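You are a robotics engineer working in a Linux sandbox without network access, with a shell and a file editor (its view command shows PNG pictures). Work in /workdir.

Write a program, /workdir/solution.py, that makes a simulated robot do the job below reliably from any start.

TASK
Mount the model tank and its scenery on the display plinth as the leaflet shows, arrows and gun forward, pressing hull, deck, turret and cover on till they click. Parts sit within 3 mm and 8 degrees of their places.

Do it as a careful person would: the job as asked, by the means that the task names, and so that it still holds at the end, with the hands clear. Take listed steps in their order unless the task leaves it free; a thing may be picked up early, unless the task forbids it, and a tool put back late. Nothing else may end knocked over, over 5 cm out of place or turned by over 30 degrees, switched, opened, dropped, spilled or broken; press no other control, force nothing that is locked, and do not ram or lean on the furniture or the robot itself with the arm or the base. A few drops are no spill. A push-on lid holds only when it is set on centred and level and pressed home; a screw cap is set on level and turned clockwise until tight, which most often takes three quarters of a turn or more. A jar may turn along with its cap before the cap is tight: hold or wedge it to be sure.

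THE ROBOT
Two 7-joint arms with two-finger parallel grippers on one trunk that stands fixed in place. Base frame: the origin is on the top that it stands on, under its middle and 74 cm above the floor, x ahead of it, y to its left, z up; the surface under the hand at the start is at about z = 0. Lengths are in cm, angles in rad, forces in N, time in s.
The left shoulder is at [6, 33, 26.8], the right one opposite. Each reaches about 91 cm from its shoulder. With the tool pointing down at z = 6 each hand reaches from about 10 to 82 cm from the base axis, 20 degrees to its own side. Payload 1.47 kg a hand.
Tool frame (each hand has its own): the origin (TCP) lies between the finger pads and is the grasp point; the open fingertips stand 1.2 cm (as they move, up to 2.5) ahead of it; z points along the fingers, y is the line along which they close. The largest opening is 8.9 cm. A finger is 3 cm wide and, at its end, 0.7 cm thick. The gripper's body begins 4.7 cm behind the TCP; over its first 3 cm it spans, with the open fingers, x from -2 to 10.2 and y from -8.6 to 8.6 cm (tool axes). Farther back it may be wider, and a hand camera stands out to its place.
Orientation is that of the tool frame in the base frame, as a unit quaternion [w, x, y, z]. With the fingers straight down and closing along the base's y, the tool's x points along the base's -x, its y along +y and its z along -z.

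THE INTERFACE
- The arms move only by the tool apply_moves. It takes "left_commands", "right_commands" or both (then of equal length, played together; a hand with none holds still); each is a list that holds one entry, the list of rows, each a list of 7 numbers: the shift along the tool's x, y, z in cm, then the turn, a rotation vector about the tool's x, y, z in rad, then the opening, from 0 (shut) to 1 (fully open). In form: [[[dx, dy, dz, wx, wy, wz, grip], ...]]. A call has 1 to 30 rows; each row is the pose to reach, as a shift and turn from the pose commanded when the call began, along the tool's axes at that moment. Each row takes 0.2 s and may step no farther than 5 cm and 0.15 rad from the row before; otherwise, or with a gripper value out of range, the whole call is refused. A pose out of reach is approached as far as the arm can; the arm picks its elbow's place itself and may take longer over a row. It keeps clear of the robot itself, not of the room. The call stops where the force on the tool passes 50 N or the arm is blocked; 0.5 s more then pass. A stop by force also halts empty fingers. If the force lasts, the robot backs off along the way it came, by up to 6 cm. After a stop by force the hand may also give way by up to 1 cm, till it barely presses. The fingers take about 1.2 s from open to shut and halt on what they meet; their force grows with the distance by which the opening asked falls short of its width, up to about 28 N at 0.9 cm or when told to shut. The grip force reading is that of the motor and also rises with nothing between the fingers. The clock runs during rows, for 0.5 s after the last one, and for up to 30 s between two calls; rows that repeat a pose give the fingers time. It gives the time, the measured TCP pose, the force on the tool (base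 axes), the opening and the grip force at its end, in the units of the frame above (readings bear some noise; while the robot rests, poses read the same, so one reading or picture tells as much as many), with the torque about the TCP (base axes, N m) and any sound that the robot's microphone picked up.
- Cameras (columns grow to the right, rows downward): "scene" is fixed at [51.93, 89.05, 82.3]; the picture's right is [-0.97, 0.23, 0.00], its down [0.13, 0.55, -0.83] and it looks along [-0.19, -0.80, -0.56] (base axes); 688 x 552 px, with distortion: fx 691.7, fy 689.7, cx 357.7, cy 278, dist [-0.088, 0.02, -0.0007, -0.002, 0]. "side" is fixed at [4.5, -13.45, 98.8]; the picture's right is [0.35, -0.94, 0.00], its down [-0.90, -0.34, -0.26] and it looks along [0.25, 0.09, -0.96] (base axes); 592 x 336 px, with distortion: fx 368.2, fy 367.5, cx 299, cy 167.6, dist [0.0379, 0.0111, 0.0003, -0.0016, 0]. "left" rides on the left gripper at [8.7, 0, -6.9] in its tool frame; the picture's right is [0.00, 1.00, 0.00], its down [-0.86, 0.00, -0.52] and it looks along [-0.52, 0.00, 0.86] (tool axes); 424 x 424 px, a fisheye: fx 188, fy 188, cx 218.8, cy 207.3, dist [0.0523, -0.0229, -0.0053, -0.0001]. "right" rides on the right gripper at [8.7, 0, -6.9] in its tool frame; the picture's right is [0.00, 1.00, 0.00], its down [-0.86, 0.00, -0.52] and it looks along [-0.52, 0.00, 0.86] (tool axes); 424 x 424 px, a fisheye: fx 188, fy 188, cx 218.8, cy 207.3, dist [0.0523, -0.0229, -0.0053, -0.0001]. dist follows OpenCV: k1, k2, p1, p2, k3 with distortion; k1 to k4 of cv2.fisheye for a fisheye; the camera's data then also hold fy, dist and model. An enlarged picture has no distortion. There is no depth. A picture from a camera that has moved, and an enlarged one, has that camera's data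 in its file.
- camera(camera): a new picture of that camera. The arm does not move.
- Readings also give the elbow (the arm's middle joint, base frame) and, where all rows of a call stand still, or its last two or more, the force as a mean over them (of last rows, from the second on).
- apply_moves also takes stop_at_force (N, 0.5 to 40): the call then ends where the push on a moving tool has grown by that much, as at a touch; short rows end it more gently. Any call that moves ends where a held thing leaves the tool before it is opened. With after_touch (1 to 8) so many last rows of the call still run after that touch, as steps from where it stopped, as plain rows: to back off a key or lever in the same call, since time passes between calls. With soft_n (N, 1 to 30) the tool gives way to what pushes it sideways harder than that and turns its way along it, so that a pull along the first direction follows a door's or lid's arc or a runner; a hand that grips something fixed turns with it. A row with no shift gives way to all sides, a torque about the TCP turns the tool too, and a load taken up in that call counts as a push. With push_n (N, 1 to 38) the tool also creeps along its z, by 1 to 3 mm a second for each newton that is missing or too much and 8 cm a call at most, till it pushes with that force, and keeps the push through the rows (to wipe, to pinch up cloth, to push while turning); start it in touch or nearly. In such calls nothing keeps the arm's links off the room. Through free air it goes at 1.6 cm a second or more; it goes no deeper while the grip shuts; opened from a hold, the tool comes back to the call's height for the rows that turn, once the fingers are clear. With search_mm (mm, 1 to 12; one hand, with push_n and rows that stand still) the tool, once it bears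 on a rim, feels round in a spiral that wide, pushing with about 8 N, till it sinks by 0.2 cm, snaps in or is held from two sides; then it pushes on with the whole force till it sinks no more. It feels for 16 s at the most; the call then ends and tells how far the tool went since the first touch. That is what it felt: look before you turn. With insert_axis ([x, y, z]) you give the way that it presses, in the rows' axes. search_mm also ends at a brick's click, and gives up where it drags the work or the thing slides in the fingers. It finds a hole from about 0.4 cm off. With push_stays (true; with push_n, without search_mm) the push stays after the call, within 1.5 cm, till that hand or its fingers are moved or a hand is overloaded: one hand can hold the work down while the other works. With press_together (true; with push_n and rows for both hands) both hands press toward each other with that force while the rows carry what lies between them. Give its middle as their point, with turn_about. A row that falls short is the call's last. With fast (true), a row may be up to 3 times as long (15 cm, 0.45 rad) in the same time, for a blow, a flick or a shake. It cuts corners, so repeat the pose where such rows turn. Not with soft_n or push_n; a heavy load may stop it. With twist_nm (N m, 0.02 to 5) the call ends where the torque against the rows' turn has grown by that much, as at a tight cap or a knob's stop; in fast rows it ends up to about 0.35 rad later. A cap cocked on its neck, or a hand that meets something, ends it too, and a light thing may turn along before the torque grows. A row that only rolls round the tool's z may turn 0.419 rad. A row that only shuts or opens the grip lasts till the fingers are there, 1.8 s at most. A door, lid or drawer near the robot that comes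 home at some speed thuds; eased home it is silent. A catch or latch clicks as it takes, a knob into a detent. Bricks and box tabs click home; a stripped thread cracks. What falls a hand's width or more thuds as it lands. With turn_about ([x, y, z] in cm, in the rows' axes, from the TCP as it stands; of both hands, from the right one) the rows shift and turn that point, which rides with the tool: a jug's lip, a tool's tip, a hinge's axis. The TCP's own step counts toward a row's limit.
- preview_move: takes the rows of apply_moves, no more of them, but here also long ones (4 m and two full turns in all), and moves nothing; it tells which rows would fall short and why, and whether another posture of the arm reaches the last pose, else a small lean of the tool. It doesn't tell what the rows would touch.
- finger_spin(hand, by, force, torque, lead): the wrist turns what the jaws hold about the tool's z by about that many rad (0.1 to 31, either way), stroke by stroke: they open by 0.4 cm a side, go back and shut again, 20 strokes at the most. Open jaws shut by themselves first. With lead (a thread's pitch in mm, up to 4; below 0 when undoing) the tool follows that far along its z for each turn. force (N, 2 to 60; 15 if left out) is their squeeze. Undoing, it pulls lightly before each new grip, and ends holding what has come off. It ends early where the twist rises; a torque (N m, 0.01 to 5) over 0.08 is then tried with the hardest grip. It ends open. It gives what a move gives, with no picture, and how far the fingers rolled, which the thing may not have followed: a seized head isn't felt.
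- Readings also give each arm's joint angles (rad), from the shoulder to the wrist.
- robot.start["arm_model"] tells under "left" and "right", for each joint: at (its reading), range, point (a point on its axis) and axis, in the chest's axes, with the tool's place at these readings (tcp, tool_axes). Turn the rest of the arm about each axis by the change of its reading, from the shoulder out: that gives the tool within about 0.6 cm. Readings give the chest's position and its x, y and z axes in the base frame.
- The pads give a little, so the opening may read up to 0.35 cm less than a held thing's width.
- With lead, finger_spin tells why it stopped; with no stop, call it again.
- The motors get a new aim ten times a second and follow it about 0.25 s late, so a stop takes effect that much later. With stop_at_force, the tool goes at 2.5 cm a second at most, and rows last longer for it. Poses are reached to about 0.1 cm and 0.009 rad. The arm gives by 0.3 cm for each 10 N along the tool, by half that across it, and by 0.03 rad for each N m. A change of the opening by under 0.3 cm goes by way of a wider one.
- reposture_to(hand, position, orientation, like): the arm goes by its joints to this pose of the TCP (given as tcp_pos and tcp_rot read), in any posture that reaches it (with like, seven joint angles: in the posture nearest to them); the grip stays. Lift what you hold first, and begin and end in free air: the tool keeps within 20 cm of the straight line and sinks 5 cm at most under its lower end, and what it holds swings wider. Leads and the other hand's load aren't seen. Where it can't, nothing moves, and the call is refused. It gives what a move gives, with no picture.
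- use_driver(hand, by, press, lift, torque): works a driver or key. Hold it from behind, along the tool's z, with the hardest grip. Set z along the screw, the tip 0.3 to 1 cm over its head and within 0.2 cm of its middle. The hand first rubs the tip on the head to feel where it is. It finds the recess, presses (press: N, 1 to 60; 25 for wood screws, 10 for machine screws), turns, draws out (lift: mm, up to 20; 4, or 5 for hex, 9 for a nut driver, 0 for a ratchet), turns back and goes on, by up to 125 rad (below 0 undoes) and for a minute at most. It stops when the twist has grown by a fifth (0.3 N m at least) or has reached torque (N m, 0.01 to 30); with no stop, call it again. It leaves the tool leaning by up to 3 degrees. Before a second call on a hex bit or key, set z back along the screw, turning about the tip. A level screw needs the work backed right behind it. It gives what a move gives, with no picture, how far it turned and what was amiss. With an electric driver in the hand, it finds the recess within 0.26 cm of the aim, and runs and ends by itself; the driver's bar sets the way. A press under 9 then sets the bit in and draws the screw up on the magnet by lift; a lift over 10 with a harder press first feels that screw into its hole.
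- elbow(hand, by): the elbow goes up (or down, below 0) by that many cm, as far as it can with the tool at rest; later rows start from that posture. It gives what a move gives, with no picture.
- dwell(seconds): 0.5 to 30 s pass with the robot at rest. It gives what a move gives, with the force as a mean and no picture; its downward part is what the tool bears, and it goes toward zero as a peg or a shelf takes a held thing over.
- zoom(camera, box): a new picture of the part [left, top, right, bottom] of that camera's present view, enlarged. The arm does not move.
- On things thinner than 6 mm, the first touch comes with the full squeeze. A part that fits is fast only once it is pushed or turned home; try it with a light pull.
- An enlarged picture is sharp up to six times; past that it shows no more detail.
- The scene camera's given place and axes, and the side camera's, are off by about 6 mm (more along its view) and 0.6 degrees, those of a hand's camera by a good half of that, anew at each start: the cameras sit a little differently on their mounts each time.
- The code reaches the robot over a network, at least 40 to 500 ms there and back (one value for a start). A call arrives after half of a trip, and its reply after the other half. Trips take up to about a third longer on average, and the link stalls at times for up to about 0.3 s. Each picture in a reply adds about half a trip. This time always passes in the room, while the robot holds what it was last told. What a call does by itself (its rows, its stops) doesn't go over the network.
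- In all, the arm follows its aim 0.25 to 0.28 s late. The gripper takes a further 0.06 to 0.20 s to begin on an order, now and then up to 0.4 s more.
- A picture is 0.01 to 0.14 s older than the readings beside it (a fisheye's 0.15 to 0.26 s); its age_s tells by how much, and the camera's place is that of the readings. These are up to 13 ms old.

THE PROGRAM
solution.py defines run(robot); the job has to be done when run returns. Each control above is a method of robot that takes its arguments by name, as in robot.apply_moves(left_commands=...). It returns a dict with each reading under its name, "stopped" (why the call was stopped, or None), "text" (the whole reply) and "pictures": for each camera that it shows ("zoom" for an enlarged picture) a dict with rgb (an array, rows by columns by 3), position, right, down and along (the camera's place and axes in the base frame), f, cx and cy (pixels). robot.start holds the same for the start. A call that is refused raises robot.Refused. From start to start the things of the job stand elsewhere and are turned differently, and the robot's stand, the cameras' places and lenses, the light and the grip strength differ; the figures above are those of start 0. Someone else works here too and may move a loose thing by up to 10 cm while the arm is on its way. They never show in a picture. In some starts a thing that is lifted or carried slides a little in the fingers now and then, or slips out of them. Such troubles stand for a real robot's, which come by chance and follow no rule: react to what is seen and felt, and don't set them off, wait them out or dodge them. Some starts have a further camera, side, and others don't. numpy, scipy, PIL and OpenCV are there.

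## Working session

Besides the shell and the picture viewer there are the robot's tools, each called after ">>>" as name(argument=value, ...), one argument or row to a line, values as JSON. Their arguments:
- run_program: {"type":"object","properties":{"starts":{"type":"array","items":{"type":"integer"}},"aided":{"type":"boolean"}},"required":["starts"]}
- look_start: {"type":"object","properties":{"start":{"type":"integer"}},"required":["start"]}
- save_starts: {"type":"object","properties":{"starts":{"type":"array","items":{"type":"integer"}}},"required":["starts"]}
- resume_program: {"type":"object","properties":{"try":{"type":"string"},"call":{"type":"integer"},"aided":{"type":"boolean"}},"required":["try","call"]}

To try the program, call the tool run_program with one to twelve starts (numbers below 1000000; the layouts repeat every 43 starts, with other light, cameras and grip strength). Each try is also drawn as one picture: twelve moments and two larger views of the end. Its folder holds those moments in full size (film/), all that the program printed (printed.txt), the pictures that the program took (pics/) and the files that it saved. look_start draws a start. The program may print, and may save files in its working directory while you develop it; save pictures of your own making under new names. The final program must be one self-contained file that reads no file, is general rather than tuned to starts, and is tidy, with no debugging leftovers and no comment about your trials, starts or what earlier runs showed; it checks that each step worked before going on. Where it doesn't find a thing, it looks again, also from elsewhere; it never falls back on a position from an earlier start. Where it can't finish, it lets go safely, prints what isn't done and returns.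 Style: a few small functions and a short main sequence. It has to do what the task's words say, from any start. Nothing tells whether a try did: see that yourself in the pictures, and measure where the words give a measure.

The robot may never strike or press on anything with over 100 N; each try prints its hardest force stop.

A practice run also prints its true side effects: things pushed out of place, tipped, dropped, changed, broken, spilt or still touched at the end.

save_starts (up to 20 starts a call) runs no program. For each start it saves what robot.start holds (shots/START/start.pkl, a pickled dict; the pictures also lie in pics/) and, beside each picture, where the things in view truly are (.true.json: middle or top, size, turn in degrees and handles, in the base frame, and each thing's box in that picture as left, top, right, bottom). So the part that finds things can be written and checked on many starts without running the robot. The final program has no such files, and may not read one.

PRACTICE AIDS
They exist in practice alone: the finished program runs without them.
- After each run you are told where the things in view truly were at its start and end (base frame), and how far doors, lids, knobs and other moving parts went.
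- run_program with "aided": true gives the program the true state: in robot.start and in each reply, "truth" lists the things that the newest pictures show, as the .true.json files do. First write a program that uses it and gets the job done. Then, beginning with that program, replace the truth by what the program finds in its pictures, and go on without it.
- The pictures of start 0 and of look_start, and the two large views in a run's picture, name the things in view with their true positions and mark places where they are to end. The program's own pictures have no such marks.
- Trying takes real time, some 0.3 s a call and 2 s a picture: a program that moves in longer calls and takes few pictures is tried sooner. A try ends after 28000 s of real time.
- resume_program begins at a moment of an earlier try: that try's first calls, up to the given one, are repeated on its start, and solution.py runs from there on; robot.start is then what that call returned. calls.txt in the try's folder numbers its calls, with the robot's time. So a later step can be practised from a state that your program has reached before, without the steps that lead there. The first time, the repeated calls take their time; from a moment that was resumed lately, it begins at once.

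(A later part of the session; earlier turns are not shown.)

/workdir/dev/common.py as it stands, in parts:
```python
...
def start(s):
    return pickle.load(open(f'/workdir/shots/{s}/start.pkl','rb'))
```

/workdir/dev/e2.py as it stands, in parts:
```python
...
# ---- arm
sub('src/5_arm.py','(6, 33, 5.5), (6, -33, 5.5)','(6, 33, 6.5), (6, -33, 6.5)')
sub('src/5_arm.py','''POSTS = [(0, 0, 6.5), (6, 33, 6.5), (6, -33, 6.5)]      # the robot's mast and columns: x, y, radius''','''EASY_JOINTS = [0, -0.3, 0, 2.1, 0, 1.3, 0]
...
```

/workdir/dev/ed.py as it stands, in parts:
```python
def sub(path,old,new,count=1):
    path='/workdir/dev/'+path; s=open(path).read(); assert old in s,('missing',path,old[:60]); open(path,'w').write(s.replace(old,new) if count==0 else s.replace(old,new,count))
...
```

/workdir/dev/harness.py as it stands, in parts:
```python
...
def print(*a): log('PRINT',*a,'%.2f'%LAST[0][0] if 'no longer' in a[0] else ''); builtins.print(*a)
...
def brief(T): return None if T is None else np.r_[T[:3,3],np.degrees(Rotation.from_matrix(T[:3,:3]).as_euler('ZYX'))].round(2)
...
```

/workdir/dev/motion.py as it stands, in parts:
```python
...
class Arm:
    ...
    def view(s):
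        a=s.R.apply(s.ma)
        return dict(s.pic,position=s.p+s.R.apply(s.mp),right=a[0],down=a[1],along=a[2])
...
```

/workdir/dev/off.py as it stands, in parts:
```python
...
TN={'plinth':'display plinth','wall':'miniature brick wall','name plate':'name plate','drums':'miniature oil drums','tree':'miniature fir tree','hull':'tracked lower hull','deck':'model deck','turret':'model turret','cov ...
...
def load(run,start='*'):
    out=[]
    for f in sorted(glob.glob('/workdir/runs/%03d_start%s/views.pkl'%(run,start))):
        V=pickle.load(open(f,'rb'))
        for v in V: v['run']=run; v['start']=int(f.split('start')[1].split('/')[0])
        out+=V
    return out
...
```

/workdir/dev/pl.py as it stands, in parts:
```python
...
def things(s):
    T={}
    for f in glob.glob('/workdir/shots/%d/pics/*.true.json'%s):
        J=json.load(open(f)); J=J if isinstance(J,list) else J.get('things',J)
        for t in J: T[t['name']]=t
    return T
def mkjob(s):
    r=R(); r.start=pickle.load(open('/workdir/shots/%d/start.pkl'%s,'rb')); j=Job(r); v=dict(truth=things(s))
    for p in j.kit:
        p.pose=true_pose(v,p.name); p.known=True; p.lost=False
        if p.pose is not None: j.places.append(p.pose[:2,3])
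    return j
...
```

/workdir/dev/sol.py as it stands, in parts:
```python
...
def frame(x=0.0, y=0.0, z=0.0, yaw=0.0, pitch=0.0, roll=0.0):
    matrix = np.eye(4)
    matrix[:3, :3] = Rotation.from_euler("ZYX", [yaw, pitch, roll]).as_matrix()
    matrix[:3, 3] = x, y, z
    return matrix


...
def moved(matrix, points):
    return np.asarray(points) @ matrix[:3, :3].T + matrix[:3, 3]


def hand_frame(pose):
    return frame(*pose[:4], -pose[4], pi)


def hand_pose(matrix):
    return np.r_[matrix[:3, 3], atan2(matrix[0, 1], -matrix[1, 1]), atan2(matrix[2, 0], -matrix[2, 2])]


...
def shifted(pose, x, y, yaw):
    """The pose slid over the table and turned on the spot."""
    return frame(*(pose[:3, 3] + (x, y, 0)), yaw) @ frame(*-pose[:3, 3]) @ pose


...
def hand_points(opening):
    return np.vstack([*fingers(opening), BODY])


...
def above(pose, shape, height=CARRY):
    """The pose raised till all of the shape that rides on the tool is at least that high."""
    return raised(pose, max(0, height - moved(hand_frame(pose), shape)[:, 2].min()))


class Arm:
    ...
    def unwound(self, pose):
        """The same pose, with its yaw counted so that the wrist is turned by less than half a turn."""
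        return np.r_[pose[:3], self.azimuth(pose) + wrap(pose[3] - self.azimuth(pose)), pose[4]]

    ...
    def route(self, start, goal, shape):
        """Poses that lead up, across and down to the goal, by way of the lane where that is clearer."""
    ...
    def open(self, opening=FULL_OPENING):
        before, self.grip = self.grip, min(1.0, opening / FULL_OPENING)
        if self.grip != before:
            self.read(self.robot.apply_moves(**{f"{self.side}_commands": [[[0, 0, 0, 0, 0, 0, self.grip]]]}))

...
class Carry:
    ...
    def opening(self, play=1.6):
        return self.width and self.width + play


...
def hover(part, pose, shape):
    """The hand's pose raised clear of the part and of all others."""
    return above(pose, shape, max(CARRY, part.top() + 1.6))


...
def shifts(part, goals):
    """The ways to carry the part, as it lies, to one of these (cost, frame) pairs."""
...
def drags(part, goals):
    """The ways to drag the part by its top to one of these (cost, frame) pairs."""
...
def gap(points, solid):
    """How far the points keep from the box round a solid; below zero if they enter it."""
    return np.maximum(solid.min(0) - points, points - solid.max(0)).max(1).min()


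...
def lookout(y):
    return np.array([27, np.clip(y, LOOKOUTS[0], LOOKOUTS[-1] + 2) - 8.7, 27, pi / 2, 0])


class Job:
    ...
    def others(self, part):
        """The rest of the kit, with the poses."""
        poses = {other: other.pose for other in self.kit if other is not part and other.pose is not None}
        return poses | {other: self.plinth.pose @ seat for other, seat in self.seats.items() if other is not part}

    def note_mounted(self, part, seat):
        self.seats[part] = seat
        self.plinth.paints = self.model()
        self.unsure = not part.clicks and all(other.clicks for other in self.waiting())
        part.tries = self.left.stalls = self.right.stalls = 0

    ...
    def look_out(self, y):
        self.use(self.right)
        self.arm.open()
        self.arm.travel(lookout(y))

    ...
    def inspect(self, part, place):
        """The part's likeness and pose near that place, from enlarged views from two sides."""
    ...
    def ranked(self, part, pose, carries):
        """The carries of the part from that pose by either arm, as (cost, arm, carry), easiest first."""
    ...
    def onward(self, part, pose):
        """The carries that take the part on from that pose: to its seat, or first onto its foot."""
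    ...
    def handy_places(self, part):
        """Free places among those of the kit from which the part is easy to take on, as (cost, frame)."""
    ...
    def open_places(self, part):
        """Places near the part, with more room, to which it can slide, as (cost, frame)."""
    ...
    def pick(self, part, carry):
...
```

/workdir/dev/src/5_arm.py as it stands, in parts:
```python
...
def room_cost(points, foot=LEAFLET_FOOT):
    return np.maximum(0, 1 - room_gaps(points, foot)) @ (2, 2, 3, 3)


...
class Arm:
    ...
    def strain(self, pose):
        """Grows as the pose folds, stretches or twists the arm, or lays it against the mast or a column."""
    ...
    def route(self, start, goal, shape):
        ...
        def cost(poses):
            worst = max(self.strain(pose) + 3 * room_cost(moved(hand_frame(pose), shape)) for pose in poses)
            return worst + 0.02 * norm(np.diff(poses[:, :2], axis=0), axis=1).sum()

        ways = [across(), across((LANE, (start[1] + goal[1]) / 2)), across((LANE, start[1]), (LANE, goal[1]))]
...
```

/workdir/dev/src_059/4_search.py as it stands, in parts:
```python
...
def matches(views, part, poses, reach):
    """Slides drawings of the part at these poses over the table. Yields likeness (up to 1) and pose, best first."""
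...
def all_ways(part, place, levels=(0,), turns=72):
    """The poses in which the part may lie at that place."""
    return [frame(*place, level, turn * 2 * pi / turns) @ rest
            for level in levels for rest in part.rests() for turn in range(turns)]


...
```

```bash
cd /workdir/dev; cat src/4_search.py; cat build.sh
```

```text
# ---------------------------------------------------------------- finding by colour

OPPONENTS = np.array([[0.25, 2.4, 0.6], [0.25, -3.3, 0.6], [0.25, 0.9, -1.2]], np.float32)


def signature(rgb):
    """Brightness, redness and yellowness on a log scale, with strong ones damped; all are zero for the table."""
    signs = np.log((rgb + 0.1) / 1.1) @ OPPONENTS
    return signs / np.sqrt(1 + 0.4 * (signs ** 2).sum(-1, keepdims=True))


def overhead(view, part, grid, cell):
    """The signatures at a level grid of points, and how well each of them is seen."""
    pixels = view.project(grid).astype(np.float32)
    blur = 0.01 + 0.3 * np.median(norm(np.diff(pixels, axis=0), axis=2))
    rgb = cv2.remap(cv2.GaussianBlur(view.rgb, (0, 0), blur), pixels, None, cv2.INTER_LINEAR)
    seen = cv2.remap(1 - view.hidden, pixels, None, cv2.INTER_NEAREST).astype(np.float32)
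    table = cv2.morphologyEx(rgb[..., 2], cv2.MORPH_CLOSE, np.ones((int(8 / cell) | 1,) * 2))
    signs = signature(rgb / np.maximum(table, 0.45)[..., None])
    if part.clear:  # all that shows of it is a thin rim and a faint green tinge
        rim = cv2.morphologyEx(signs[..., 0], cv2.MORPH_BLACKHAT, np.ones((int(1 / cell) | 1,) * 2))
        tinge = np.median(np.r_[0, signs[seen > 0, 1]]) - cv2.medianBlur(signs[..., 1], 5)
        signs = np.dstack([-0.35 * np.clip((rim - 0.012) / 0.04, 0, 1),
                           np.float32(np.interp(tinge, (0.01, 0.03, 0.1, 0.15), (0, -0.18, -0.18, 0))),
                           0.3 * norm(signs, axis=2)])
    else:           # hues that the part does not have count less
        hues = signature(np.float32([colour for _, colour in part.paints]))
        kinship = (signs @ hues.T / norm(hues, axis=1)).max(2) / (norm(signs, axis=2) + 1e-6)
        signs *= np.clip(4 * kinship - 2.7, 0.55, 1)[..., None]
    backdrop = cv2.remap(view.backdrop, pixels, None, cv2.INTER_NEAREST, borderValue=TABLE)
    before = (backdrop != TABLE).any(2)     # there, only a change from the expected colour to the part's counts
    hue, behind = signature(np.float32(part.colour)), signature(backdrop[before])
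    apart = norm(hue - behind, axis=1) + 1e-6
    share = (norm(signs[before] - behind, axis=1) - norm(signs[before] - hue, axis=1)) / apart
    signs[before] = np.outer(np.clip(0.5 + share, 0, 1), hue)
    seen[before] *= (apart > 0.17) & (not part.clear)
    return signs * seen[..., None], seen


def drawing(view, part, pose, middle, radius, cell):
    """How the part at that pose would look on the grid round `middle`, and the area that it spans."""
    eye, count = view.eye, 2 * radius + 1
    rgb, area = np.ones((3 * count, 3 * count, 3), np.float32), np.zeros((count, count), np.float32)
    for piece, colour in part.paints:
        rays = moved(pose, piece) - eye
        cells = (eye + rays * (middle[2] - eye[2]) / rays[:, 2:] - middle)[:, :2] / cell + radius
        fill(rgb, 3 * cells + 1, colour)
        fill(area, cells, 1)
    margin = cv2.getStructuringElement(cv2.MORPH_ELLIPSE, (2 * int(1.3 / cell) + 1,) * 2)
    return signature(cv2.blur(rgb, (5, 5))[1::3, 1::3]), cv2.dilate(area, margin)


def matches(views, part, poses, reach):
    """Slides drawings of the part at these poses over the table. Yields likeness (up to 1) and pose, best first."""
    middle = np.r_[poses[0][:2, 3], moved(poses[0], part.pieces[-1])[:, 2].mean()]
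    size = norm(np.vstack(part.pieces), axis=1).max() + 2
    cell = 0.25 if reach[0] > 10 else size / 60
    radius = int(size / cell)
    xs, ys = (np.arange(-int(r / cell) - radius, int(r / cell) + radius + 1) * cell for r in reach)
    likeness = np.zeros((len(poses), len(ys) - 2 * radius, len(xs) - 2 * radius), np.float32)
    for view in views:
        signs, seen = overhead(view, part, middle + np.stack(np.meshgrid(xs, ys, 0), -1)[:, :, 0], cell)
        weights = np.dstack([0.3 + 0.7 * seen, (signs ** 2).sum(2)])
        for k, pose in enumerate(poses):
            drawn, area = drawing(view, part, pose, middle, radius, cell)
            likeness[k] += (2 * cv2.matchTemplate(signs, drawn, cv2.TM_CCORR)
                            / cv2.matchTemplate(weights, np.dstack([(drawn ** 2).sum(2), area]), cv2.TM_CCORR))
    while True:
        k, j, i = np.unravel_index(likeness.argmax(), likeness.shape)
        yield likeness[k, j, i] / len(views), shifted(poses[k], xs[i + radius], ys[j + radius], 0)
        likeness[:, max(0, j - radius):j + radius, max(0, i - radius):i + radius] = 0


def settled(views, part, pose):
    """The best match that is found by raising and tilting the part from that pose."""
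    changes = np.array(list(product((0, -1, 1), repeat=4))) * (0.5, 0.25, 0.17, 0.1)
    for step in (1, 1, 1, 0.5, 0.5, 0.25):
        poses = [frame(z=z) @ pose @ nudge([0, 0, 0, *turn]) for z, *turn in step * changes]
        likeness, pose = next(matches(views, part, [p for p in poses if moved(p, part.points)[:, 2].min() > -0.2], (1, 1)))
    return likeness, pose


def stood_on_end(views, part, place):
    """The best match with the part on its end. So tall a thing is drawn anew after each shift."""
    middle, finds = frame(*part.points.mean(0)), [(0, frame(*place) @ part.lying(90, 0))]
    for reach, step in (9, 15), (6, 15), (4, 15), (2, 15), (1, 2), (0.5, 2), (0.3, 1):
        turns = [finds[-1][1] @ middle @ frame(roll=turn) @ inv(middle) for turn in np.radians(np.arange(-12, 12) * step)]
        finds.append(next(matches(views, part, turns, (reach, reach))))
    return max(finds, key=lambda find: find[0])


def shows_top(views, part, pose):
    """Tells whether the mark on the part's top is there."""
    mark, colour = part.paints[len(part.pieces)]
    due, shares = signature(np.float32(colour)) - signature(np.float32(part.colour)), []
    for view in views:
        fitted, signs = fit(view, part, pose), signature(view.rgb)
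        on_mark, on_body = (signs[view.mask([moved(fitted, piece)]) > 0] for piece in (mark, part.pieces[0]))
        if len(on_mark):
            shares.append((on_mark.mean(0) - np.median(on_body, axis=0)) @ due / (due @ due))
    return not shares or np.mean(shares) > 0.35


def all_ways(part, place, levels=(0,), turns=72):
    """The poses in which the part may lie at that place."""
    return [frame(*place, level, turn * 2 * pi / turns) @ rest
            for level in levels for rest in part.rests() for turn in range(turns)]


def sweep(view, part):
    """The likeliest places of the part in the strip of the table under a lookout."""
    return matches([view], part, all_ways(part, (28, view.eye[1] - 3), turns=48), (22 if part.clear else 32, 17))


#!/bin/bash
# build.sh [extra files...] -> /workdir/solution.py ; also dev/sol.py (clean)
cd /workdir/dev; cat src/*.py > sol.py; cat sol.py "$@" > ../solution.py; python3 -c "import ast;ast.parse(open('/workdir/solution.py').read())"; wc -l sol.py
```

```bash
cd /workdir/dev; cat lf.py; cat > a1.py <<'E'
from pl import *
T=things(10)
for k,t in T.items(): print(k,{a:b for a,b in t.items() if a not in('name','box')})
for s in range(43):
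    T=things(s); c=[t for k,t in T.items() if 'carton' in k]
    print(s,[(t['centre'],t['yaw']) for t in c], T.get('display plinth',{}).get('centre'), max((T[n]['centre'][0],T[n]['centre'][1],k) for k,n in TN.items() if n in T))
E
python3 a1.py
```

```text
from pl import *
import os
base=Job.crowding
def one(s):
    j=mkjob(s); T=things(s); L=T.get('display case leaflet'); out=[]
    if L is None:
        L=[v['truth']['display case leaflet'] for f in glob.glob('/workdir/runs/0[45]*/views.pkl') if int(f.split('start')[1].split('/')[0])%43==s for v in pickle.load(open(f,'rb'))[-1:] if 'display case leaflet' in v['truth']]
        if not L: return s,'no leaflet'
        L=L[0]
    F=inv(frame(*L['centre'][:2],0,np.radians(L['yaw']+90)))
    def lg(p,k):
        pts=np.vstack([moved(F@frame(z=z)@e@k.grip,hand_points(k.opening())) for e in (p.pose,k.goal) for z in (0,3,6)])
        return np.maximum((-9.65+.7*pts[:,2]-pts[:,0])*.82,abs(pts[:,1])-21).min()
    for p in j.parts:
        if p.pose is None: continue
        o=[]
        for cap in (0,2):
            Job.crowding=lambda self,part,hand,op:base(self,part,hand,op)+min(cap,max(0,-room_gaps(moved(hand,MOUNT[None,:3,3]))[0]))
            c,a,k=j.ranked(p,p.pose,j.onward(p,p.pose))[0]; o.append((a.side[0],hand_pose(p.pose@k.grip).round(1).tolist(),round(float(c),1),round(float(lg(p,k)),1)))
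        if o[0][:2]!=o[1][:2] or o[0][3]<1: out.append('\n  %s %s %s'%(p.name,*o))
        j.seats[p]=inv(j.plinth.pose)@k.goal
    return s,L['centre'][:2],round(np.mean(j.places,0)[1]),''.join(out)
for r in Pool().map(one,range(43)): print(*r)
display plinth {'centre': [29.1, 2.0, 1.2], 'size': [20.4, 6.4, 2.4], 'yaw': 171.0, 'tilt': 0, 'foot_top_z': [0.0, 2.4]}
miniature brick wall {'centre': [31.3, -10.8, 1.2], 'size': [3.6, 1.0, 2.3], 'yaw': -102.0, 'tilt': 0, 'foot_top_z': [0.0, 2.3]}
name plate {'centre': [29.5, -19.5, 1.0], 'size': [4.6, 0.8, 1.9], 'yaw': 154.0, 'tilt': 0, 'foot_top_z': [0.0, 1.9]}
miniature fir tree {'centre': [27.2, -25.7, 2.1], 'size': [2.0, 2.0, 4.2], 'yaw': -160.0, 'tilt': 0, 'foot_top_z': [0.0, 4.2]}
miniature oil drums {'centre': [42.6, -9.3, 0.9], 'size': [2.0, 1.6, 1.8], 'yaw': -54.0, 'tilt': 0, 'foot_top_z': [0.0, 1.8]}
tracked lower hull {'centre': [56.2, -33.1, 0.9], 'size': [10.0, 4.1, 1.8], 'yaw': -7.0, 'tilt': 0, 'foot_top_z': [0.0, 1.8]}
model deck {'centre': [39.9, -19.1, 0.5], 'size': [9.8, 4.1, 1.0], 'yaw': -25.0, 'tilt': 0, 'foot_top_z': [0.0, 1.0]}
model turret {'centre': [43.9, -34.0, 0.7], 'size': [10.7, 3.5, 1.4], 'yaw': 109.0, 'tilt': 0, 'foot_top_z': [0.0, 1.5]}
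clear display cover {'centre': [39.8, 18.6, 2.9], 'size': [19.8, 5.8, 5.8], 'yaw': 151.0, 'tilt': 0, 'foot_top_z': [0.0, 5.8]}
toy tank carton {'centre': [67.0, 29.5, 5.0], 'size': [22.0, 11.0, 10.0], 'yaw': -89.0, 'tilt': 0, 'foot_top_z': [0.0, 10.0]}
display case leaflet {'centre': [63.0, -5.1, 13.3], 'size': [42.0, 19.3, 26.5], 'yaw': -89.0, 'tilt': 0, 'foot_top_z': [0.0, 26.5]}
0 [([67.0, 29.1, 15.0], -92.0)] [29.6, -13.4, 1.2] (48.4, -7.3, 'tree')
1 [([67.0, 29.1, 15.0], -92.0)] [15.2, -11.3, 1.2] (46.4, -36.4, 'name plate')
2 [([67.0, 29.5, 5.0], -89.0)] [19.4, -0.6, 1.2] (50.0, -14.1, 'tree')
3 [([62.0, 29.5, 5.0], -89.0)] [18.0, -11.3, 1.2] (44.3, -18.9, 'turret')
4 [([67.0, 29.5, 5.0], -89.0)] [28.6, -8.7, 1.2] (46.2, -12.5, 'turret')
5 [([67.0, 29.5, 5.0], -89.0)] [30.7, -9.5, 1.2] (48.3, 9.1, 'drums')
6 [([67.0, 29.5, 5.0], -89.0)] [21.7, -1.9, 1.2] (45.1, -36.5, 'drums')
7 [([67.0, 29.5, 5.0], -89.0)] [28.7, 26.8, 1.2] (48.9, -7.8, 'wall')
8 [([67.0, 29.5, 5.0], -89.0)] [27.2, -6.6, 1.2] (50.4, 4.9, 'drums')
9 [([67.0, 29.5, 5.0], -89.0)] [17.6, -6.8, 1.2] (45.6, -7.4, 'deck')
10 [([67.0, 29.5, 5.0], -89.0)] [29.1, 2.0, 1.2] (56.2, -33.1, 'hull')
11 [([67.0, 29.5, 5.0], -89.0)] [21.3, -3.7, 1.2] (47.4, -32.0, 'turret')
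12 [([67.0, 9.5, 5.0], -89.0)] [32.5, -25.9, 1.2] (48.7, -28.1, 'wall')
13 [([62.0, 29.5, 5.0], -89.0)] [18.8, 2.3, 1.2] (43.2, -3.8, 'name plate')
14 [([67.0, 19.5, 5.0], -89.0)] [21.5, -11.1, 1.2] (52.9, -44.1, 'deck')
15 [([67.0, -0.5, 5.0], -89.0)] [27.2, -30.2, 1.2] (54.3, -64.5, 'wall')
16 [([67.0, 29.1, 15.0], -92.0)] [17.9, -11.0, 1.2] (45.6, -30.2, 'turret')
17 [([67.0, 9.5, 5.0], -89.0)] [30.7, -21.1, 1.2] (48.8, -24.3, 'drums')
18 [([67.0, 24.5, 5.0], -89.0)] [29.2, -6.4, 1.2] (45.8, -1.7, 'tree')
19 [([67.0, -10.5, 5.0], -89.0)] [27.6, -37.1, 1.2] (49.4, -64.9, 'wall')
20 [([67.0, 29.1, 15.0], -92.0)] [24.4, -7.6, 1.2] (52.9, -33.8, 'turret')
21 [([67.0, 9.5, 5.0], -89.0)] [21.9, -31.7, 1.2] (49.2, -47.8, 'drums')
22 [([67.0, 29.5, 5.0], -89.0)] [27.4, -3.2, 1.2] (48.2, 17.4, 'tree')
23 [([67.0, 24.5, 5.0], -89.0)] [20.8, -3.7, 1.2] (45.7, -15.1, 'wall')
24 [([57.0, 29.5, 5.0], -89.0)] [24.5, -22.4, 1.2] (43.1, -33.2, 'turret')
25 [([67.0, 19.5, 5.0], -89.0)] [15.1, -17.3, 1.2] (48.0, -11.0, 'name plate')
26 [([67.0, 29.5, 5.0], -89.0)] [30.4, -12.3, 1.2] (46.1, -15.7, 'turret')
27 [([67.0, -0.5, 5.0], -89.0)] [34.9, -33.0, 1.2] (48.5, -59.3, 'hull')
28 [([67.0, 29.5, 5.0], -89.0)] [26.3, -7.4, 1.2] (45.9, -5.0, 'tree')
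29 [([67.0, 29.5, 5.0], -89.0)] [30.6, -10.9, 1.2] (46.5, -22.1, 'drums')
30 [([62.0, 19.5, 5.0], -89.0)] [12.8, -16.0, 1.2] (46.5, -25.3, 'drums')
31 [([67.0, 29.5, 5.0], -89.0)] [32.0, -0.3, 1.2] (49.0, -10.7, 'drums')
32 [([67.0, 29.5, 5.0], -89.0)] [37.7, -16.8, 1.2] (56.4, -37.4, 'turret')
33 [([67.0, 29.5, 5.0], -89.0)] [21.9, -2.0, 1.2] (44.2, -33.6, 'turret')
34 [([67.0, 29.5, 5.0], -89.0)] [28.6, -2.8, 1.2] (46.9, 17.8, 'tree')
35 [([67.0, 9.5, 5.0], -89.0)] [20.7, -25.8, 1.2] (49.2, -17.8, 'tree')
36 [([67.0, 29.5, 5.0], -89.0)] [17.4, -2.4, 1.2] (45.0, -14.6, 'turret')
37 [([67.0, 29.5, 5.0], -89.0)] [26.1, -1.0, 1.2] (45.0, -17.4, 'deck')
38 [([67.0, 24.5, 5.0], -89.0)] [25.5, -1.1, 1.2] (44.6, 0.8, 'cover')
39 [([62.0, 29.5, 5.0], -89.0)] [16.7, -10.7, 1.2] (40.1, -26.1, 'deck')
40 [([67.0, 29.5, 5.0], -89.0)] [26.5, 23.1, 1.2] (45.0, -19.3, 'hull')
41 [([62.0, 24.5, 5.0], -89.0)] [17.2, 1.5, 1.2] (41.9, -26.5, 'wall')
42 [([67.0, -10.5, 5.0], -89.0)] [28.2, -47.6, 1.2] (49.7, -57.2, 'name plate')
```

```bash
cd /workdir/dev; nproc; cat > lf2.py <<'E'
# Monte Carlo: parts moved near the leaflet; gap of hand and load to the true leaflet along the planned ways
from pl import *
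import os
LF={}
def leaflet(s):
    L=things(s).get('display case leaflet')
    if L is None:
        L=[v['truth']['display case leaflet'] for f in glob.glob('/workdir/runs/0[345]*/views.pkl') if int(f.split('start')[1].split('/')[0])%43==s for v in pickle.load(open(f,'rb'))[-1:] if 'display case leaflet' in v['truth']]
        if not L: return None
        L=L[0]
    return inv(frame(*L['centre'][:2],0,np.radians(L['yaw']+90)))
def lgap(F,pts):
    q=moved(F,pts); return np.max([(-9.65+.7*q[:,2]-q[:,0])*.82,abs(q[:,1])-21,q[:,2]-26.5],0).min()
def along(F,poses,shape):
    return min(lgap(F,moved(hand_frame(q),shape)) for a,b in zip(poses,poses[1:]) for q in np.linspace(a,b,5))
def plan(j,p):
    for kind,cs,lim in (('direct',lambda:j.onward(p,p.pose),9),('shift',lambda:shifts(p,j.handy_places(p)),9),('drag',lambda:drags(p,j.open_places(p)),40)):
        o=j.ranked(p,p.pose,cs())
        if o and o[0][0]<lim: return (kind,*o[0])
    return 'none',99,None,None
def one(a):
    s,seed=a
    rng=np.random.default_rng(s*100+seed); j=mkjob(s); F=leaflet(s); out=[]; n=0
    if F is None or any(p.pose is None for p in j.kit): return s,0,[]
    for p in j.parts:
        first=p.pose
        for t in range(1+int(os.environ.get('N',12))):
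            d,ang=rng.uniform(4,10)*(t>0),rng.uniform(0,2*pi)
            p.pose=shifted(first,d*cos(ang),d*sin(ang),0)
            sp=moved(p.pose,p.spots)
            if t and (lgap(F,sp)<1 or sp[:,0].max()>72 or min(gap(moved(inv(th),sp),so) for o,th in j.others(p).items() for so in o.solids)<1): continue
            n+=t>0
            if lgap(F,sp)>14: continue
            kind,c,arm,k=plan(j,p)
            if k is None: out.append((s,p.name,t>0,brief(p.pose)[[0,1,3]].round(1).tolist(),kind,99,0,0,0,[])); continue
            empty=hand_points(k.opening()); pick,place=(arm.unwound(hand_pose(e@k.grip)) for e in (p.pose,k.goal))
            loaded=np.vstack([hand_points(k.width),moved(inv(k.grip),p.points)]); h=hover(p,pick,empty)
            st=[arm.unwound(q) for q in (lookout(j.plinth.pose[1,3]-2),above(place,empty))]
            g_in=min(along(F,[q,*arm.route(q,h,empty)][:-1],empty) for q in st)
            g_dn=along(F,[np.r_[h[:2],24,h[3:]],h,pick],empty)
            a0=above(pick,loaded)
            g_out=along(F,[a0,*arm.route(a0,above(place,loaded),loaded)],loaded) if k.width else along(F,[h,*arm.route(h,lookout(h[1]),hand_points(8.9))],hand_points(8.9))
            out.append((s,p.name,t>0,brief(p.pose)[[0,1,3]].round(1).tolist(),kind,round(float(c),1),*[round(float(g),1) for g in (g_in,g_dn,g_out)],pick.round(1).tolist()))
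        p.pose=first
        j.seats[p]=inv(j.plinth.pose)@j.ranked(p,p.pose,j.onward(p,p.pose))[0][2].goal
    return s,n,out
if __name__=='__main__':
    R=Pool().map(one,[(s,0) for s in range(43)],1)
    rows=[o for r in R for o in r[2]]; pickle.dump(rows,open(sys.argv[1],'wb'))
    print('layouts',sum(r[1]>0 for r in R),'moves',sum(r[1] for r in R),'near',len(rows), {k:sum(o[4]==k for o in rows) for k in('direct','shift','drag','none')})
    for o in rows:
        if min(o[6:9])<0 or o[4]=='none': print(*o)
E
time OMP_NUM_THREADS=1 python3 lf2.py /tmp/lf_a.pkl
```

```text
2
layouts 43 moves 3135 near 1916 {'direct': 1904, 'shift': 11, 'drag': 1, 'none': 0}
3 wall True [47.7, -31.1, 9.0] direct 7.5 1.7 -0.7 2.2 [47.7, -31.1, 3.2, 0.2, 0.0]
10 hull True [62.5, -31.1, -7.0] direct 3.8 -1.4 -2.6 -2.4 [62.5, -31.1, 3.2, -0.1, 0.2]
14 deck True [60.8, -42.8, -173.0] direct 4.1 1.4 -0.2 0.6 [60.8, -42.8, 3.1, 0.1, 0.2]
20 turret True [57.4, -34.7, 168.0] direct 4.3 1.5 -0.4 -0.1 [57.4, -34.7, 3.2, -0.2, 0.2]
22 tree True [57.1, 18.3, 171.0] direct 2.9 2.0 -0.5 2.8 [57.1, 18.3, 3.2, -2.5, 0.0]
32 turret True [62.4, -39.6, 146.0] direct 4.3 0.7 2.0 -0.4 [62.4, -39.6, 2.9, -0.6, 0.0]
real	1m24.131s
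user	2m42.193s
sys	0m0.267s
```

```bash
cd /workdir/dev; cat > e1.py <<'E'
from ed import *
import inspect,ed
print(inspect.getsource(ed))
E
python3 e1.py; cat > a1.py <<'E'
from lf2 import *
for s in range(43):
    j=mkjob(s); F=inv(leaflet(s)); c=moved(F,[(-9.65,-21,0),(-9.65,21,0)])
    print(s,c[:,:2].round(1).tolist(),'max x',round(max(p[0] for p in j.places),1),'y',round(min(p[1] for p in j.places)),round(max(p[1] for p in j.places)))
E
python3 a1.py
```

```text
def sub(path,old,new,count=1):
    path='/workdir/dev/'+path; s=open(path).read(); assert old in s,('missing',path,old[:60]); open(path,'w').write(s.replace(old,new) if count==0 else s.replace(old,new,count))
def between(path,a,b,new):
    path='/workdir/dev/'+path; s=open(path).read(); i=s.index(a); j=s.index(b,i+1) if b else len(s); open(path,'w').write(s[:i]+new+s[j:])

0 [[55.1, -29.8], [54.4, 12.2]] max x 48.4 y -28 11
1 [[52.0, -31.6], [53.5, 10.4]] max x 46.4 y -36 21
2 [[55.0, -34.3], [55.0, 7.7]] max x 50.0 y -23 21
3 [[47.9, -27.8], [49.4, 14.2]] max x 44.2 y -37 18
4 [[54.8, -27.5], [54.8, 14.5]] max x 46.1 y -27 20
5 [[53.6, -33.6], [55.1, 8.4]] max x 48.3 y -35 22
6 [[53.6, -30.6], [53.6, 11.4]] max x 45.1 y -36 20
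7 [[53.8, -26.2], [54.5, 15.8]] max x 48.9 y -23 27
8 [[54.2, -30.7], [54.9, 11.3]] max x 50.4 y -33 16
9 [[53.8, -29.0], [55.3, 13.0]] max x 45.6 y -27 12
10 [[53.7, -26.3], [53.0, 15.7]] max x 56.3 y -33 19
11 [[53.2, -28.1], [53.2, 13.9]] max x 46.5 y -36 18
12 [[53.2, -51.2], [54.7, -9.2]] max x 48.7 y -47 3
13 [[49.7, -27.6], [48.2, 14.4]] max x 43.2 y -32 18
14 [[55.0, -35.7], [55.0, 6.3]] max x 52.9 y -44 10
15 [[53.2, -58.1], [52.5, -16.1]] max x 54.3 y -64 -12
16 [[52.5, -27.8], [53.2, 14.2]] max x 46.5 y -33 10
17 [[55.0, -47.9], [55.0, -5.9]] max x 48.8 y -52 -1
18 [[53.6, -34.8], [54.3, 7.2]] max x 45.8 y -40 10
19 [[52.4, -70.0], [55.3, -28.1]] max x 49.4 y -73 -18
20 [[53.0, -28.2], [52.3, 13.8]] max x 50.1 y -33 9
21 [[54.3, -48.0], [53.6, -6.0]] max x 49.2 y -53 -9
22 [[54.6, -28.2], [55.3, 13.8]] max x 48.2 y -31 23
23 [[54.2, -33.5], [54.2, 8.5]] max x 45.7 y -31 18
24 [[44.7, -26.7], [44.0, 15.3]] max x 45.5 y -32 21
25 [[53.8, -36.1], [53.8, 5.9]] max x 48.0 y -40 3
26 [[53.0, -26.7], [52.3, 15.3]] max x 45.2 y -30 22
27 [[55.3, -57.9], [55.3, -15.9]] max x 48.4 y -66 -15
28 [[54.0, -30.6], [54.0, 11.4]] max x 46.2 y -32 19
29 [[54.5, -37.7], [55.2, 4.3]] max x 46.5 y -33 13
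30 [[49.3, -38.7], [50.0, 3.3]] max x 46.5 y -45 14
31 [[53.4, -25.9], [53.4, 16.1]] max x 49.0 y -31 18
32 [[55.0, -30.8], [55.0, 11.2]] max x 54.0 y -36 18
33 [[49.1, -31.7], [50.6, 10.3]] max x 43.7 y -36 19
34 [[54.4, -27.4], [55.1, 14.6]] max x 46.9 y -31 18
35 [[54.2, -48.5], [54.2, -6.5]] max x 49.2 y -55 -7
36 [[54.6, -29.5], [54.6, 12.5]] max x 44.2 y -32 19
37 [[50.6, -31.8], [51.3, 10.2]] max x 45.0 y -37 16
38 [[53.2, -31.0], [54.7, 11.0]] max x 44.6 y -35 1
39 [[48.0, -28.8], [49.5, 13.2]] max x 41.8 y -32 18
40 [[54.2, -28.5], [54.2, 13.5]] max x 45.0 y -30 23
41 [[47.7, -35.6], [48.4, 6.4]] max x 41.9 y -37 18
42 [[55.5, -69.3], [54.8, -27.3]] max x 49.7 y -69 -24
```

```bash
cd /workdir/dev; cat > e1.py <<'E'
from ed import *
sub('src/5_arm.py','''            worst = max(self.strain(pose) + 3 * room_cost(moved(hand_frame(pose), shape)) for pose in poses)
            return worst + 0.02 * norm(np.diff(poses[:, :2], axis=0), axis=1).sum()
''','''            cramped = max(room_cost(moved(hand_frame(pose), shape)) for pose in poses[1:-1])   # all ways share the ends
            return max(map(self.strain, poses)) + 3 * cramped + 0.02 * norm(np.diff(poses[:, :2], axis=0), axis=1).sum()
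''')
E
python3 e1.py; ./build.sh; time OMP_NUM_THREADS=1 python3 lf2.py /tmp/lf_b.pkl; python3 - <<'E'
import pickle,numpy as np
a,b=(pickle.load(open('/tmp/lf_%s.pkl'%k,'rb')) for k in 'ab')
for col,name in ((6,'in'),(8,'out')):
    A,B=np.array([o[col] for o in a]),np.array([o[col] for o in b])
    print(name,np.percentile(A,[0,.5,1,5,50]),np.percentile(B,[0,.5,1,5,50]),(B<A-.3).sum(),(B>A+.3).sum())
E
```

```text
1295 sol.py
layouts 43 moves 3135 near 1916 {'direct': 1904, 'shift': 11, 'drag': 1, 'none': 0}
3 wall True [47.7, -31.1, 9.0] direct 7.5 1.7 -0.7 2.2 [47.7, -31.1, 3.2, 0.2, 0.0]
10 hull True [62.5, -31.1, -7.0] direct 3.8 -0.4 -2.6 0.1 [62.5, -31.1, 3.2, -0.1, 0.2]
14 deck True [60.8, -42.8, -173.0] direct 4.1 1.7 -0.2 2.5 [60.8, -42.8, 3.1, 0.1, 0.2]
20 turret True [57.4, -34.7, 168.0] direct 4.3 1.9 -0.4 2.5 [57.4, -34.7, 3.2, -0.2, 0.2]
22 tree True [57.1, 18.3, 171.0] direct 2.9 2.0 -0.5 2.8 [57.1, 18.3, 3.2, -2.5, 0.0]
in [-1.4   2.46  3.33  5.3  12.2 ] [-0.4     2.8575  3.815   5.4    12.2   ] 6 31
out [-2.4    1.615  2.815  5.5   12.   ] [ 0.1    3.015  4.115  5.7   12.   ] 6 48
real	1m27.284s
user	2m48.235s
sys	0m0.222s
```

>>> run_program(
  starts=[1042],
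)

```text
start 1042: the program ran to its end; ended at 527 s after 261 calls; force stops 0; side effects: none; picture: runs/062_start1042/film.png
truly, at the start (base frame, cm): display plinth middle [29.1, 2.0, 1.2], turned 171.0 degrees; miniature brick wall middle [31.3, -10.8, 1.2], turned -102.0 degrees; name plate middle [29.5, -19.5, 1.0], turned 154.0 degrees; miniature fir tree middle [27.2, -25.7, 2.1], turned -160.0 degrees; miniature oil drums middle [42.6, -9.3, 0.9], turned -54.0 degrees; tracked lower hull middle [56.2, -33.1, 0.9], turned -7.0 degrees; model deck middle [39.9, -19.1, 0.5], turned -25.0 degrees; model turret middle [43.9, -34.0, 0.7], turned 109.0 degrees; clear display cover middle [39.8, 18.6, 2.9], turned 151.0 degrees; toy tank carton middle [67.0, 29.1, 15.0], turned -92.0 degrees; display case leaflet middle [63.0, -5.1, 13.3], turned -89.0 degrees; toy tank carton middle [67.0, 29.5, 5.0], turned -89.0 degrees; commander figure middle [45.0, 46.0, 1.7], turned -90.0 degrees; turret roof middle [36.6, 45.1, 0.8], turned -84.0 degrees; toy turret middle [27.0, 45.1, 1.0], turned -95.0 degrees
truly, at the end (base frame, cm): display plinth middle [29.5, 1.8, 1.2], turned 170.0 degrees; miniature brick wall middle [36.3, -1.0, 2.5], turned 170.0 degrees; name plate middle [36.6, 2.5, 2.3], turned 170.0 degrees; miniature fir tree middle [21.3, 1.9, 3.4], turned -124.0 degrees; miniature oil drums middle [21.8, 4.4, 2.2], turned -10.0 degrees; tracked lower hull middle [28.7, 2.0, 2.7], turned 170.0 degrees; model deck middle [28.7, 2.0, 3.8], turned 170.0 degrees; model turret middle [31.7, 1.5, 4.6], turned 171.0 degrees; clear display cover middle [29.5, 1.8, 3.9], turned 170.0 degrees; toy tank carton middle [67.0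, 29.1, 15.0], turned -92.0 degrees; commander figure middle [45.0, 46.0, 1.7], turned -90.0 degrees
All parts are mounted.
```

```bash
cd /workdir/dev; cat > res.py <<'E'


_survey = Job.survey
def survey(self):
    kit = self.kit
    self.kit = [p for p in kit if p.clicks or p is self.plinth]
    _survey(self)
    self.kit = kit
    for p in self.parts[:4]:
        p.known, p.lost, p.pose = True, False, self.plinth.pose @ frame(*p.seat)
        self.note_mounted(p, frame(*p.seat))
    self.unsure = False
    self.look_out(0)
Job.survey = survey
_play = Arm.play
def play(self, poses, **limits):
    stopped = _play(self, poses, **limits)
    print(self.side, np.round(self.pose, 1), limits, stopped, self.load and self.load.name)
    return stopped
Arm.play = play
E
./build.sh res.py
```

```text
1295 sol.py
```

>>> resume_program(
  try="061_start1042",
  call=182,
)

```text
start 1042: the program crashed; ended at 380 s after 0 calls; force stops 0; side effects: none; picture: runs/063_start1042/film.png
truly, at the start (base frame, cm): display plinth middle [29.1, 2.0, 1.2], turned 171.0 degrees; miniature brick wall middle [31.3, -10.8, 1.2], turned -102.0 degrees; name plate middle [29.5, -19.5, 1.0], turned 154.0 degrees; miniature fir tree middle [27.2, -25.7, 2.1], turned -160.0 degrees; miniature oil drums middle [42.6, -9.3, 0.9], turned -54.0 degrees; tracked lower hull middle [56.2, -33.1, 0.9], turned -7.0 degrees; model deck middle [39.9, -19.1, 0.5], turned -25.0 degrees; model turret middle [43.9, -34.0, 0.7], turned 109.0 degrees; clear display cover middle [39.8, 18.6, 2.9], turned 151.0 degrees; toy tank carton middle [67.0, 29.1, 15.0], turned -92.0 degrees; display case leaflet middle [63.0, -5.1, 13.3], turned -89.0 degrees; toy tank carton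 middle [67.0, 29.5, 5.0], turned -89.0 degrees; commander figure middle [45.0, 46.0, 1.7], turned -90.0 degrees; turret roof middle [36.6, 45.1, 0.8], turned -84.0 degrees; toy turret middle [27.0, 45.1, 1.0], turned -95.0 degrees
truly, at the end (base frame, cm): display plinth middle [29.4, 1.9, 1.2], turned 171.0 degrees; miniature brick wall middle [36.2, -0.9, 2.5], turned 171.0 degrees; name plate middle [36.5, 2.5, 2.3], turned 171.0 degrees; miniature fir tree middle [21.2, 1.9, 3.4], turned -117.0 degrees; miniature oil drums middle [21.7, 4.5, 2.2], turned -9.0 degrees; tracked lower hull middle [64.7, -32.0, 0.9], turned -6.0 degrees; model deck middle [39.9, -19.1, 0.5], turned -25.0 degrees; model turret middle [43.9, -34.0, 0.7], turned 109.0 degrees; clear display cover middle [39.8, 18.6, 2.9], turned 151.0 degrees; toy tank carton middle [67.0, 29.1, 15.0], turned -92.0 degrees; commander figure middle [45.0, 46.0, 1.7], turned -90.0 degrees
Traceback (most recent call last):
  File "solution.py", line 1288, in run
    job = Job(robot)
  File "solution.py", line 849, in __init__
    self.left, self.right = self.arms = [Arm(robot, side) for side in ("left", "right")]
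                                         ~~~^^^^^^^^^^^^^
  File "solution.py", line 505, in __init__
    self.lens = robot.start["pictures"][side]
                ~~~~~~~~~~~~~~~~~~~~~~~^^^^^^
KeyError: 'left'
```

```bash
cd /workdir/dev; cat >> res.py <<'E'
_run = run
def run(robot):
    robot.start.update(robot.apply_moves(right_commands=[[[0,0,0,0,0,0,1.0]]]))
    robot.start["pictures"] = {s: robot.camera(camera=s)["pictures"][s] for s in ("left", "right")}
    _run(robot)
E
./build.sh res.py
```

```text
1295 sol.py
```

>>> resume_program(
  try="061_start1042",
  call=182,
)

```text
start 1042: the program ran to its end; ended at 1364 s after 474 calls; force stops 0; side effects: none; picture: runs/064_start1042/film.png
truly, at the start (base frame, cm): display plinth middle [29.1, 2.0, 1.2], turned 171.0 degrees; miniature brick wall middle [31.3, -10.8, 1.2], turned -102.0 degrees; name plate middle [29.5, -19.5, 1.0], turned 154.0 degrees; miniature fir tree middle [27.2, -25.7, 2.1], turned -160.0 degrees; miniature oil drums middle [42.6, -9.3, 0.9], turned -54.0 degrees; tracked lower hull middle [56.2, -33.1, 0.9], turned -7.0 degrees; model deck middle [39.9, -19.1, 0.5], turned -25.0 degrees; model turret middle [43.9, -34.0, 0.7], turned 109.0 degrees; clear display cover middle [39.8, 18.6, 2.9], turned 151.0 degrees; toy tank carton middle [67.0, 29.1, 15.0], turned -92.0 degrees; display case leaflet middle [63.0, -5.1, 13.3], turned -89.0 degrees; toy tank carton middle [67.0, 29.5, 5.0], turned -89.0 degrees; commander figure middle [45.0, 46.0, 1.7], turned -90.0 degrees; turret roof middle [36.6, 45.1, 0.8], turned -84.0 degrees; toy turret middle [27.0, 45.1, 1.0], turned -95.0 degrees
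truly, at the end (base frame, cm): display plinth middle [29.4, 1.9, 1.2], turned 171.0 degrees; miniature brick wall middle [36.2, -0.9, 2.5], turned 171.0 degrees; name plate middle [36.5, 2.5, 2.3], turned 171.0 degrees; miniature fir tree middle [21.2, 1.9, 3.4], turned -117.0 degrees; miniature oil drums middle [21.7, 4.5, 2.2], turned -9.0 degrees; tracked lower hull middle [64.7, -32.0, 0.9], turned -6.0 degrees; model deck middle [39.9, -19.1, 0.5], turned -25.0 degrees; model turret middle [43.9, -34.0, 0.7], turned 109.0 degrees; clear display cover middle [39.8, 18.6, 2.9], turned 151.0 degrees; toy tank carton middle [67.0, 29.1, 15.0], turned -92.0 degrees; commander figure middle [45.0, 46.0, 1.7], turned -90.0 degrees
27.    1.6   0. ] {} False None
right [ 27.  -30.7  27.    1.6   0. ] {} False None
right [ 27.  -17.7  27.    1.6   0. ] {} False None
right [27.  -2.7 27.   1.6  0. ] {} False None
right [27.   4.6 27.   1.6  0. ] {} False None
right [27.  17.6 27.   1.6  0. ] {} False None
right [27.  12.3 27.   1.6  0. ] {} False None
right [27.  -0.7 27.   1.6  0. ] {} False None
right [ 27.  -46.7  27.    1.6   0. ] {} False None
right [26.8 19.4 27.4  1.6 -0. ] {} False None
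right [ 27.1 -68.8  26.4   1.6  -0. ] {} False None
Setback: the hull did not turn up in any view.
right [ 27.1 -68.8  26.4   1.6  -0. ] {} False None
right [ 27.  -17.7  27.4   1.6   0. ] {} False None
right [ 27.  -16.9  27.    1.6   0. ] {} False None
right [27.   7.1 27.   1.6  0. ] {} False None
right [ 27.  -21.7  27.    1.6   0. ] {} False None
right [ 27.  -45.7  27.    1.6   0. ] {} False None
right [ 27.  -39.7  27.    1.6   0. ] {} False None
right [27.   4.3 27.   1.6  0. ] {} False None
right [27.  10.1 27.   1.6  0. ] {} False None
right [ 27.  -13.9  27.    1.6   0. ] {} False None
right [ 27.  -16.9  27.    1.6   0. ] {} False None
right [27.   7.1 27.   1.6  0. ] {} False None
right [ 27.  -61.7  27.    1.6   0. ] {} False None
right [ 27.  -58.8  27.    1.6   0. ] {} False None
right [ 27.  -34.8  27.    1.6   0. ] {} False None
right [ 27.  -35.8  27.    1.6   0. ] {} False None
right [ 27.  -59.8  27.    1.6   0. ] {} False None
right [27.  21.3 27.   1.6  0. ] {} False None
Setback: the hull did not turn up in any view.
right [27.  21.3 27.   1.6  0. ] {} False None
right [ 27.  -31.7  27.    1.6   0. ] {} False None
right [ 27.  -25.1  27.    1.6   0. ] {} False None
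right [ 27.  -40.1  27.    1.6   0. ] {} False None
right [27.  -9.7 27.   1.6  0. ] {} False None
right [27.  -3.3 27.   1.6  0. ] {} False None
right [27.  11.7 27.   1.6  0. ] {} False None
right [27.   4.  27.   1.6  0. ] {} False None
right [ 27.  -11.   27.    1.6   0. ] {} False None
right [ 27.  -53.7  27.    1.6   0. ] {} False None
right [27.  12.3 27.   1.6  0. ] {} False None
right [27.   5.6 27.   1.6  0. ] {} False None
right [27.  -9.4 27.   1.6  0. ] {} False None
right [27.  -9.7 27.   1.6  0. ] {} False None
right [27.   5.3 27.   1.6  0. ] {} False None
right [ 27.  -68.7  27.    1.6   0. ] {} False None
Setback: the hull did not turn up in any view.
right [ 27.  -68.7  27.    1.6   0. ] {} False None
right [ 14.  -70.   30.   -1.4   0. ] {} False None
Not mounted: hull, deck, turret, cover.
```

```bash
cd /workdir/dev; cat > e1.py <<'E'
from ed import *
sub('src/4_search.py','''    """The likeliest places of the part in the strip of the table under a lookout."""
    return matches([view], part, all_ways(part, (28, view.eye[1] - 3), turns=48), (22 if part.clear else 32, 17))
''','''    """The likeliest places of the part in the strip of the table under a lookout, out to well past where it was."""
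    middle = 28, view.eye[1] - 3
    reach = max(22 if part.clear else 32, part.pose[0, 3] + 11 - middle[0] if part.known else 0)
    return matches([view], part, all_ways(part, middle, turns=48), (reach, 17))
''')
sub('res.py','''p.clicks or p is self.plinth]''','''p.clicks and p.name != "hull" or p is self.plinth]''')
sub('res.py','''    self.unsure = False
''','''    self.unsure = False
    h = self.parts[4]
    h.known, h.lost, h.pose = True, True, frame(56.2, -33.1)
    self.places.append(h.pose[:2, 3])
''')
E
python3 e1.py; ./build.sh res.py
```

```text
1297 sol.py
```

>>> resume_program(
  try="061_start1042",
  call=182,
)

```text
start 1042: the program ran to its end; ended at 784 s after 211 calls; force stops 1, the hardest at 50 N; side effects: none; picture: runs/065_start1042/film.png
truly, at the start (base frame, cm): display plinth middle [29.1, 2.0, 1.2], turned 171.0 degrees; miniature brick wall middle [31.3, -10.8, 1.2], turned -102.0 degrees; name plate middle [29.5, -19.5, 1.0], turned 154.0 degrees; miniature fir tree middle [27.2, -25.7, 2.1], turned -160.0 degrees; miniature oil drums middle [42.6, -9.3, 0.9], turned -54.0 degrees; tracked lower hull middle [56.2, -33.1, 0.9], turned -7.0 degrees; model deck middle [39.9, -19.1, 0.5], turned -25.0 degrees; model turret middle [43.9, -34.0, 0.7], turned 109.0 degrees; clear display cover middle [39.8, 18.6, 2.9], turned 151.0 degrees; toy tank carton middle [67.0, 29.1, 15.0], turned -92.0 degrees; display case leaflet middle [63.0, -5.1, 13.3], turned -89.0 degrees; toy tank carton middle [67.0, 29.5, 5.0], turned -89.0 degrees; commander figure middle [45.0, 46.0, 1.7], turned -90.0 degrees; turret roof middle [36.6, 45.1, 0.8], turned -84.0 degrees; toy turret middle [27.0, 45.1, 1.0],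 turned -95.0 degrees
truly, at the end (base frame, cm): display plinth middle [29.8, 1.7, 1.2], turned 171.0 degrees; miniature brick wall middle [36.6, -1.1, 2.5], turned 171.0 degrees; name plate middle [36.9, 2.3, 2.3], turned 171.0 degrees; miniature fir tree middle [21.6, 1.7, 3.4], turned -117.0 degrees; miniature oil drums middle [22.1, 4.3, 2.2], turned -9.0 degrees; tracked lower hull middle [29.0, 1.8, 2.7], turned 171.0 degrees; model deck middle [29.0, 1.8, 3.8], turned 171.0 degrees; model turret middle [32.0, 1.3, 4.6], turned 171.0 degrees; clear display cover middle [29.8, 1.7, 3.9], turned 171.0 degrees; toy tank carton middle [67.0, 29.1, 15.0], turned -92.0 degrees; commander figure middle [45.0, 46.0, 1.7], turned -90.0 degrees
right [28.7  2.   9.8  3.   0.2] {} False None
right [ 40.2 -18.8   9.6   2.7   0. ] {} False None
right [ 40.  -19.2   9.6   2.7   0. ] {} False None
right [ 40.  -19.2   3.4   2.7   0. ] {'stop_at_force': 4} False None
right [ 40.  -19.2   2.9   2.7   0. ] {'stop_at_force': 3} False None
right [ 40.  -19.2   3.7   2.7   0. ] {'stop_at_force': 8} False None
right [ 40.  -19.2  10.3   2.7   0. ] {} False deck
right [28.7  2.  10.3 -0.2  0. ] {} False deck
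right [28.8  1.9 10.3 -0.2  0. ] {} False deck
right [28.8  1.9  7.3 -0.2  0. ] {'stop_at_force': 3} False deck
right [28.8  1.9  6.4 -0.2  0. ] {'stop_at_force': 1.5} False None
right [28.8  1.9  6.2 -0.2  0. ] {'stop_at_force': 3} True None
right [28.8  1.9  9.6 -0.2  0. ] {} False None
right [ 43.2 -31.    9.7  -1.2   0. ] {} False None
right [ 43.  -31.3   9.7  -1.2   0. ] {} False None
right [ 43.  -31.3   3.4  -1.2   0. ] {'stop_at_force': 4} False None
right [ 43.  -31.3   2.9  -1.2   0. ] {'stop_at_force': 3} False None
right [ 43.  -31.3   3.7  -1.2   0. ] {'stop_at_force': 8} False None
right [ 43.  -31.3  10.4  -1.2   0. ] {} False turret
right [29.   1.9 10.4 -0.2  0. ] {} False turret
right [29.   1.8 10.4 -0.2  0. ] {} False turret
right [29.   1.8  8.1 -0.2  0. ] {'stop_at_force': 3} False turret
right [29.   1.8  7.2 -0.2  0. ] {'stop_at_force': 1.5} False None
right [29.   1.8  7.1 -0.2  0. ] {'stop_at_force': 3} True None
right [29.1  1.8  6.9 -0.2 -0. ] {'push_n': 1.5, 'insert_axis': [-0.0013613976361337616, 0.0011042281739493166, 0.9999984636371277]} False None
right [29.1  1.8  9.7 -0.2 -0. ] {} False None
right [40.2 19.   9.1 -0.5  0. ] {} False None
right [39.8 18.7  9.1 -0.5  0. ] {} False None
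right [39.8 18.7  5.6 -0.5  0. ] {'stop_at_force': 4} False None
right [39.8 18.7  5.1 -0.5  0. ] {'stop_at_force': 3} False None
right [39.8 18.7  5.9 -0.5  0. ] {'stop_at_force': 8} False None
right [39.8 18.7 12.5 -0.5  0. ] {} False cover
right [29.6  1.7 12.5 -0.2  0. ] {} False cover
right [29.7  1.7 12.5 -0.2  0. ] {} False cover
right [29.7  1.7  7.8 -0.2  0. ] {'stop_at_force': 3} False cover
right [29.7  1.7  7.1 -0.2  0. ] {'stop_at_force': 1.5} True None
right [29.7  1.7  6.5 -0.2  0. ] {'stop_at_force': 3} True None
right [29.8  1.7  6.4 -0.2  0. ] {'push_n': 1.5, 'insert_axis': [-0.0019074273027369492, -0.0006285775208659988, 0.999997983303659]} False None
right [29.8  1.7  9.1 -0.2  0. ] {} False None
right [ 14.  -70.   30.   -1.4   0. ] {} False None
All parts are mounted.
```

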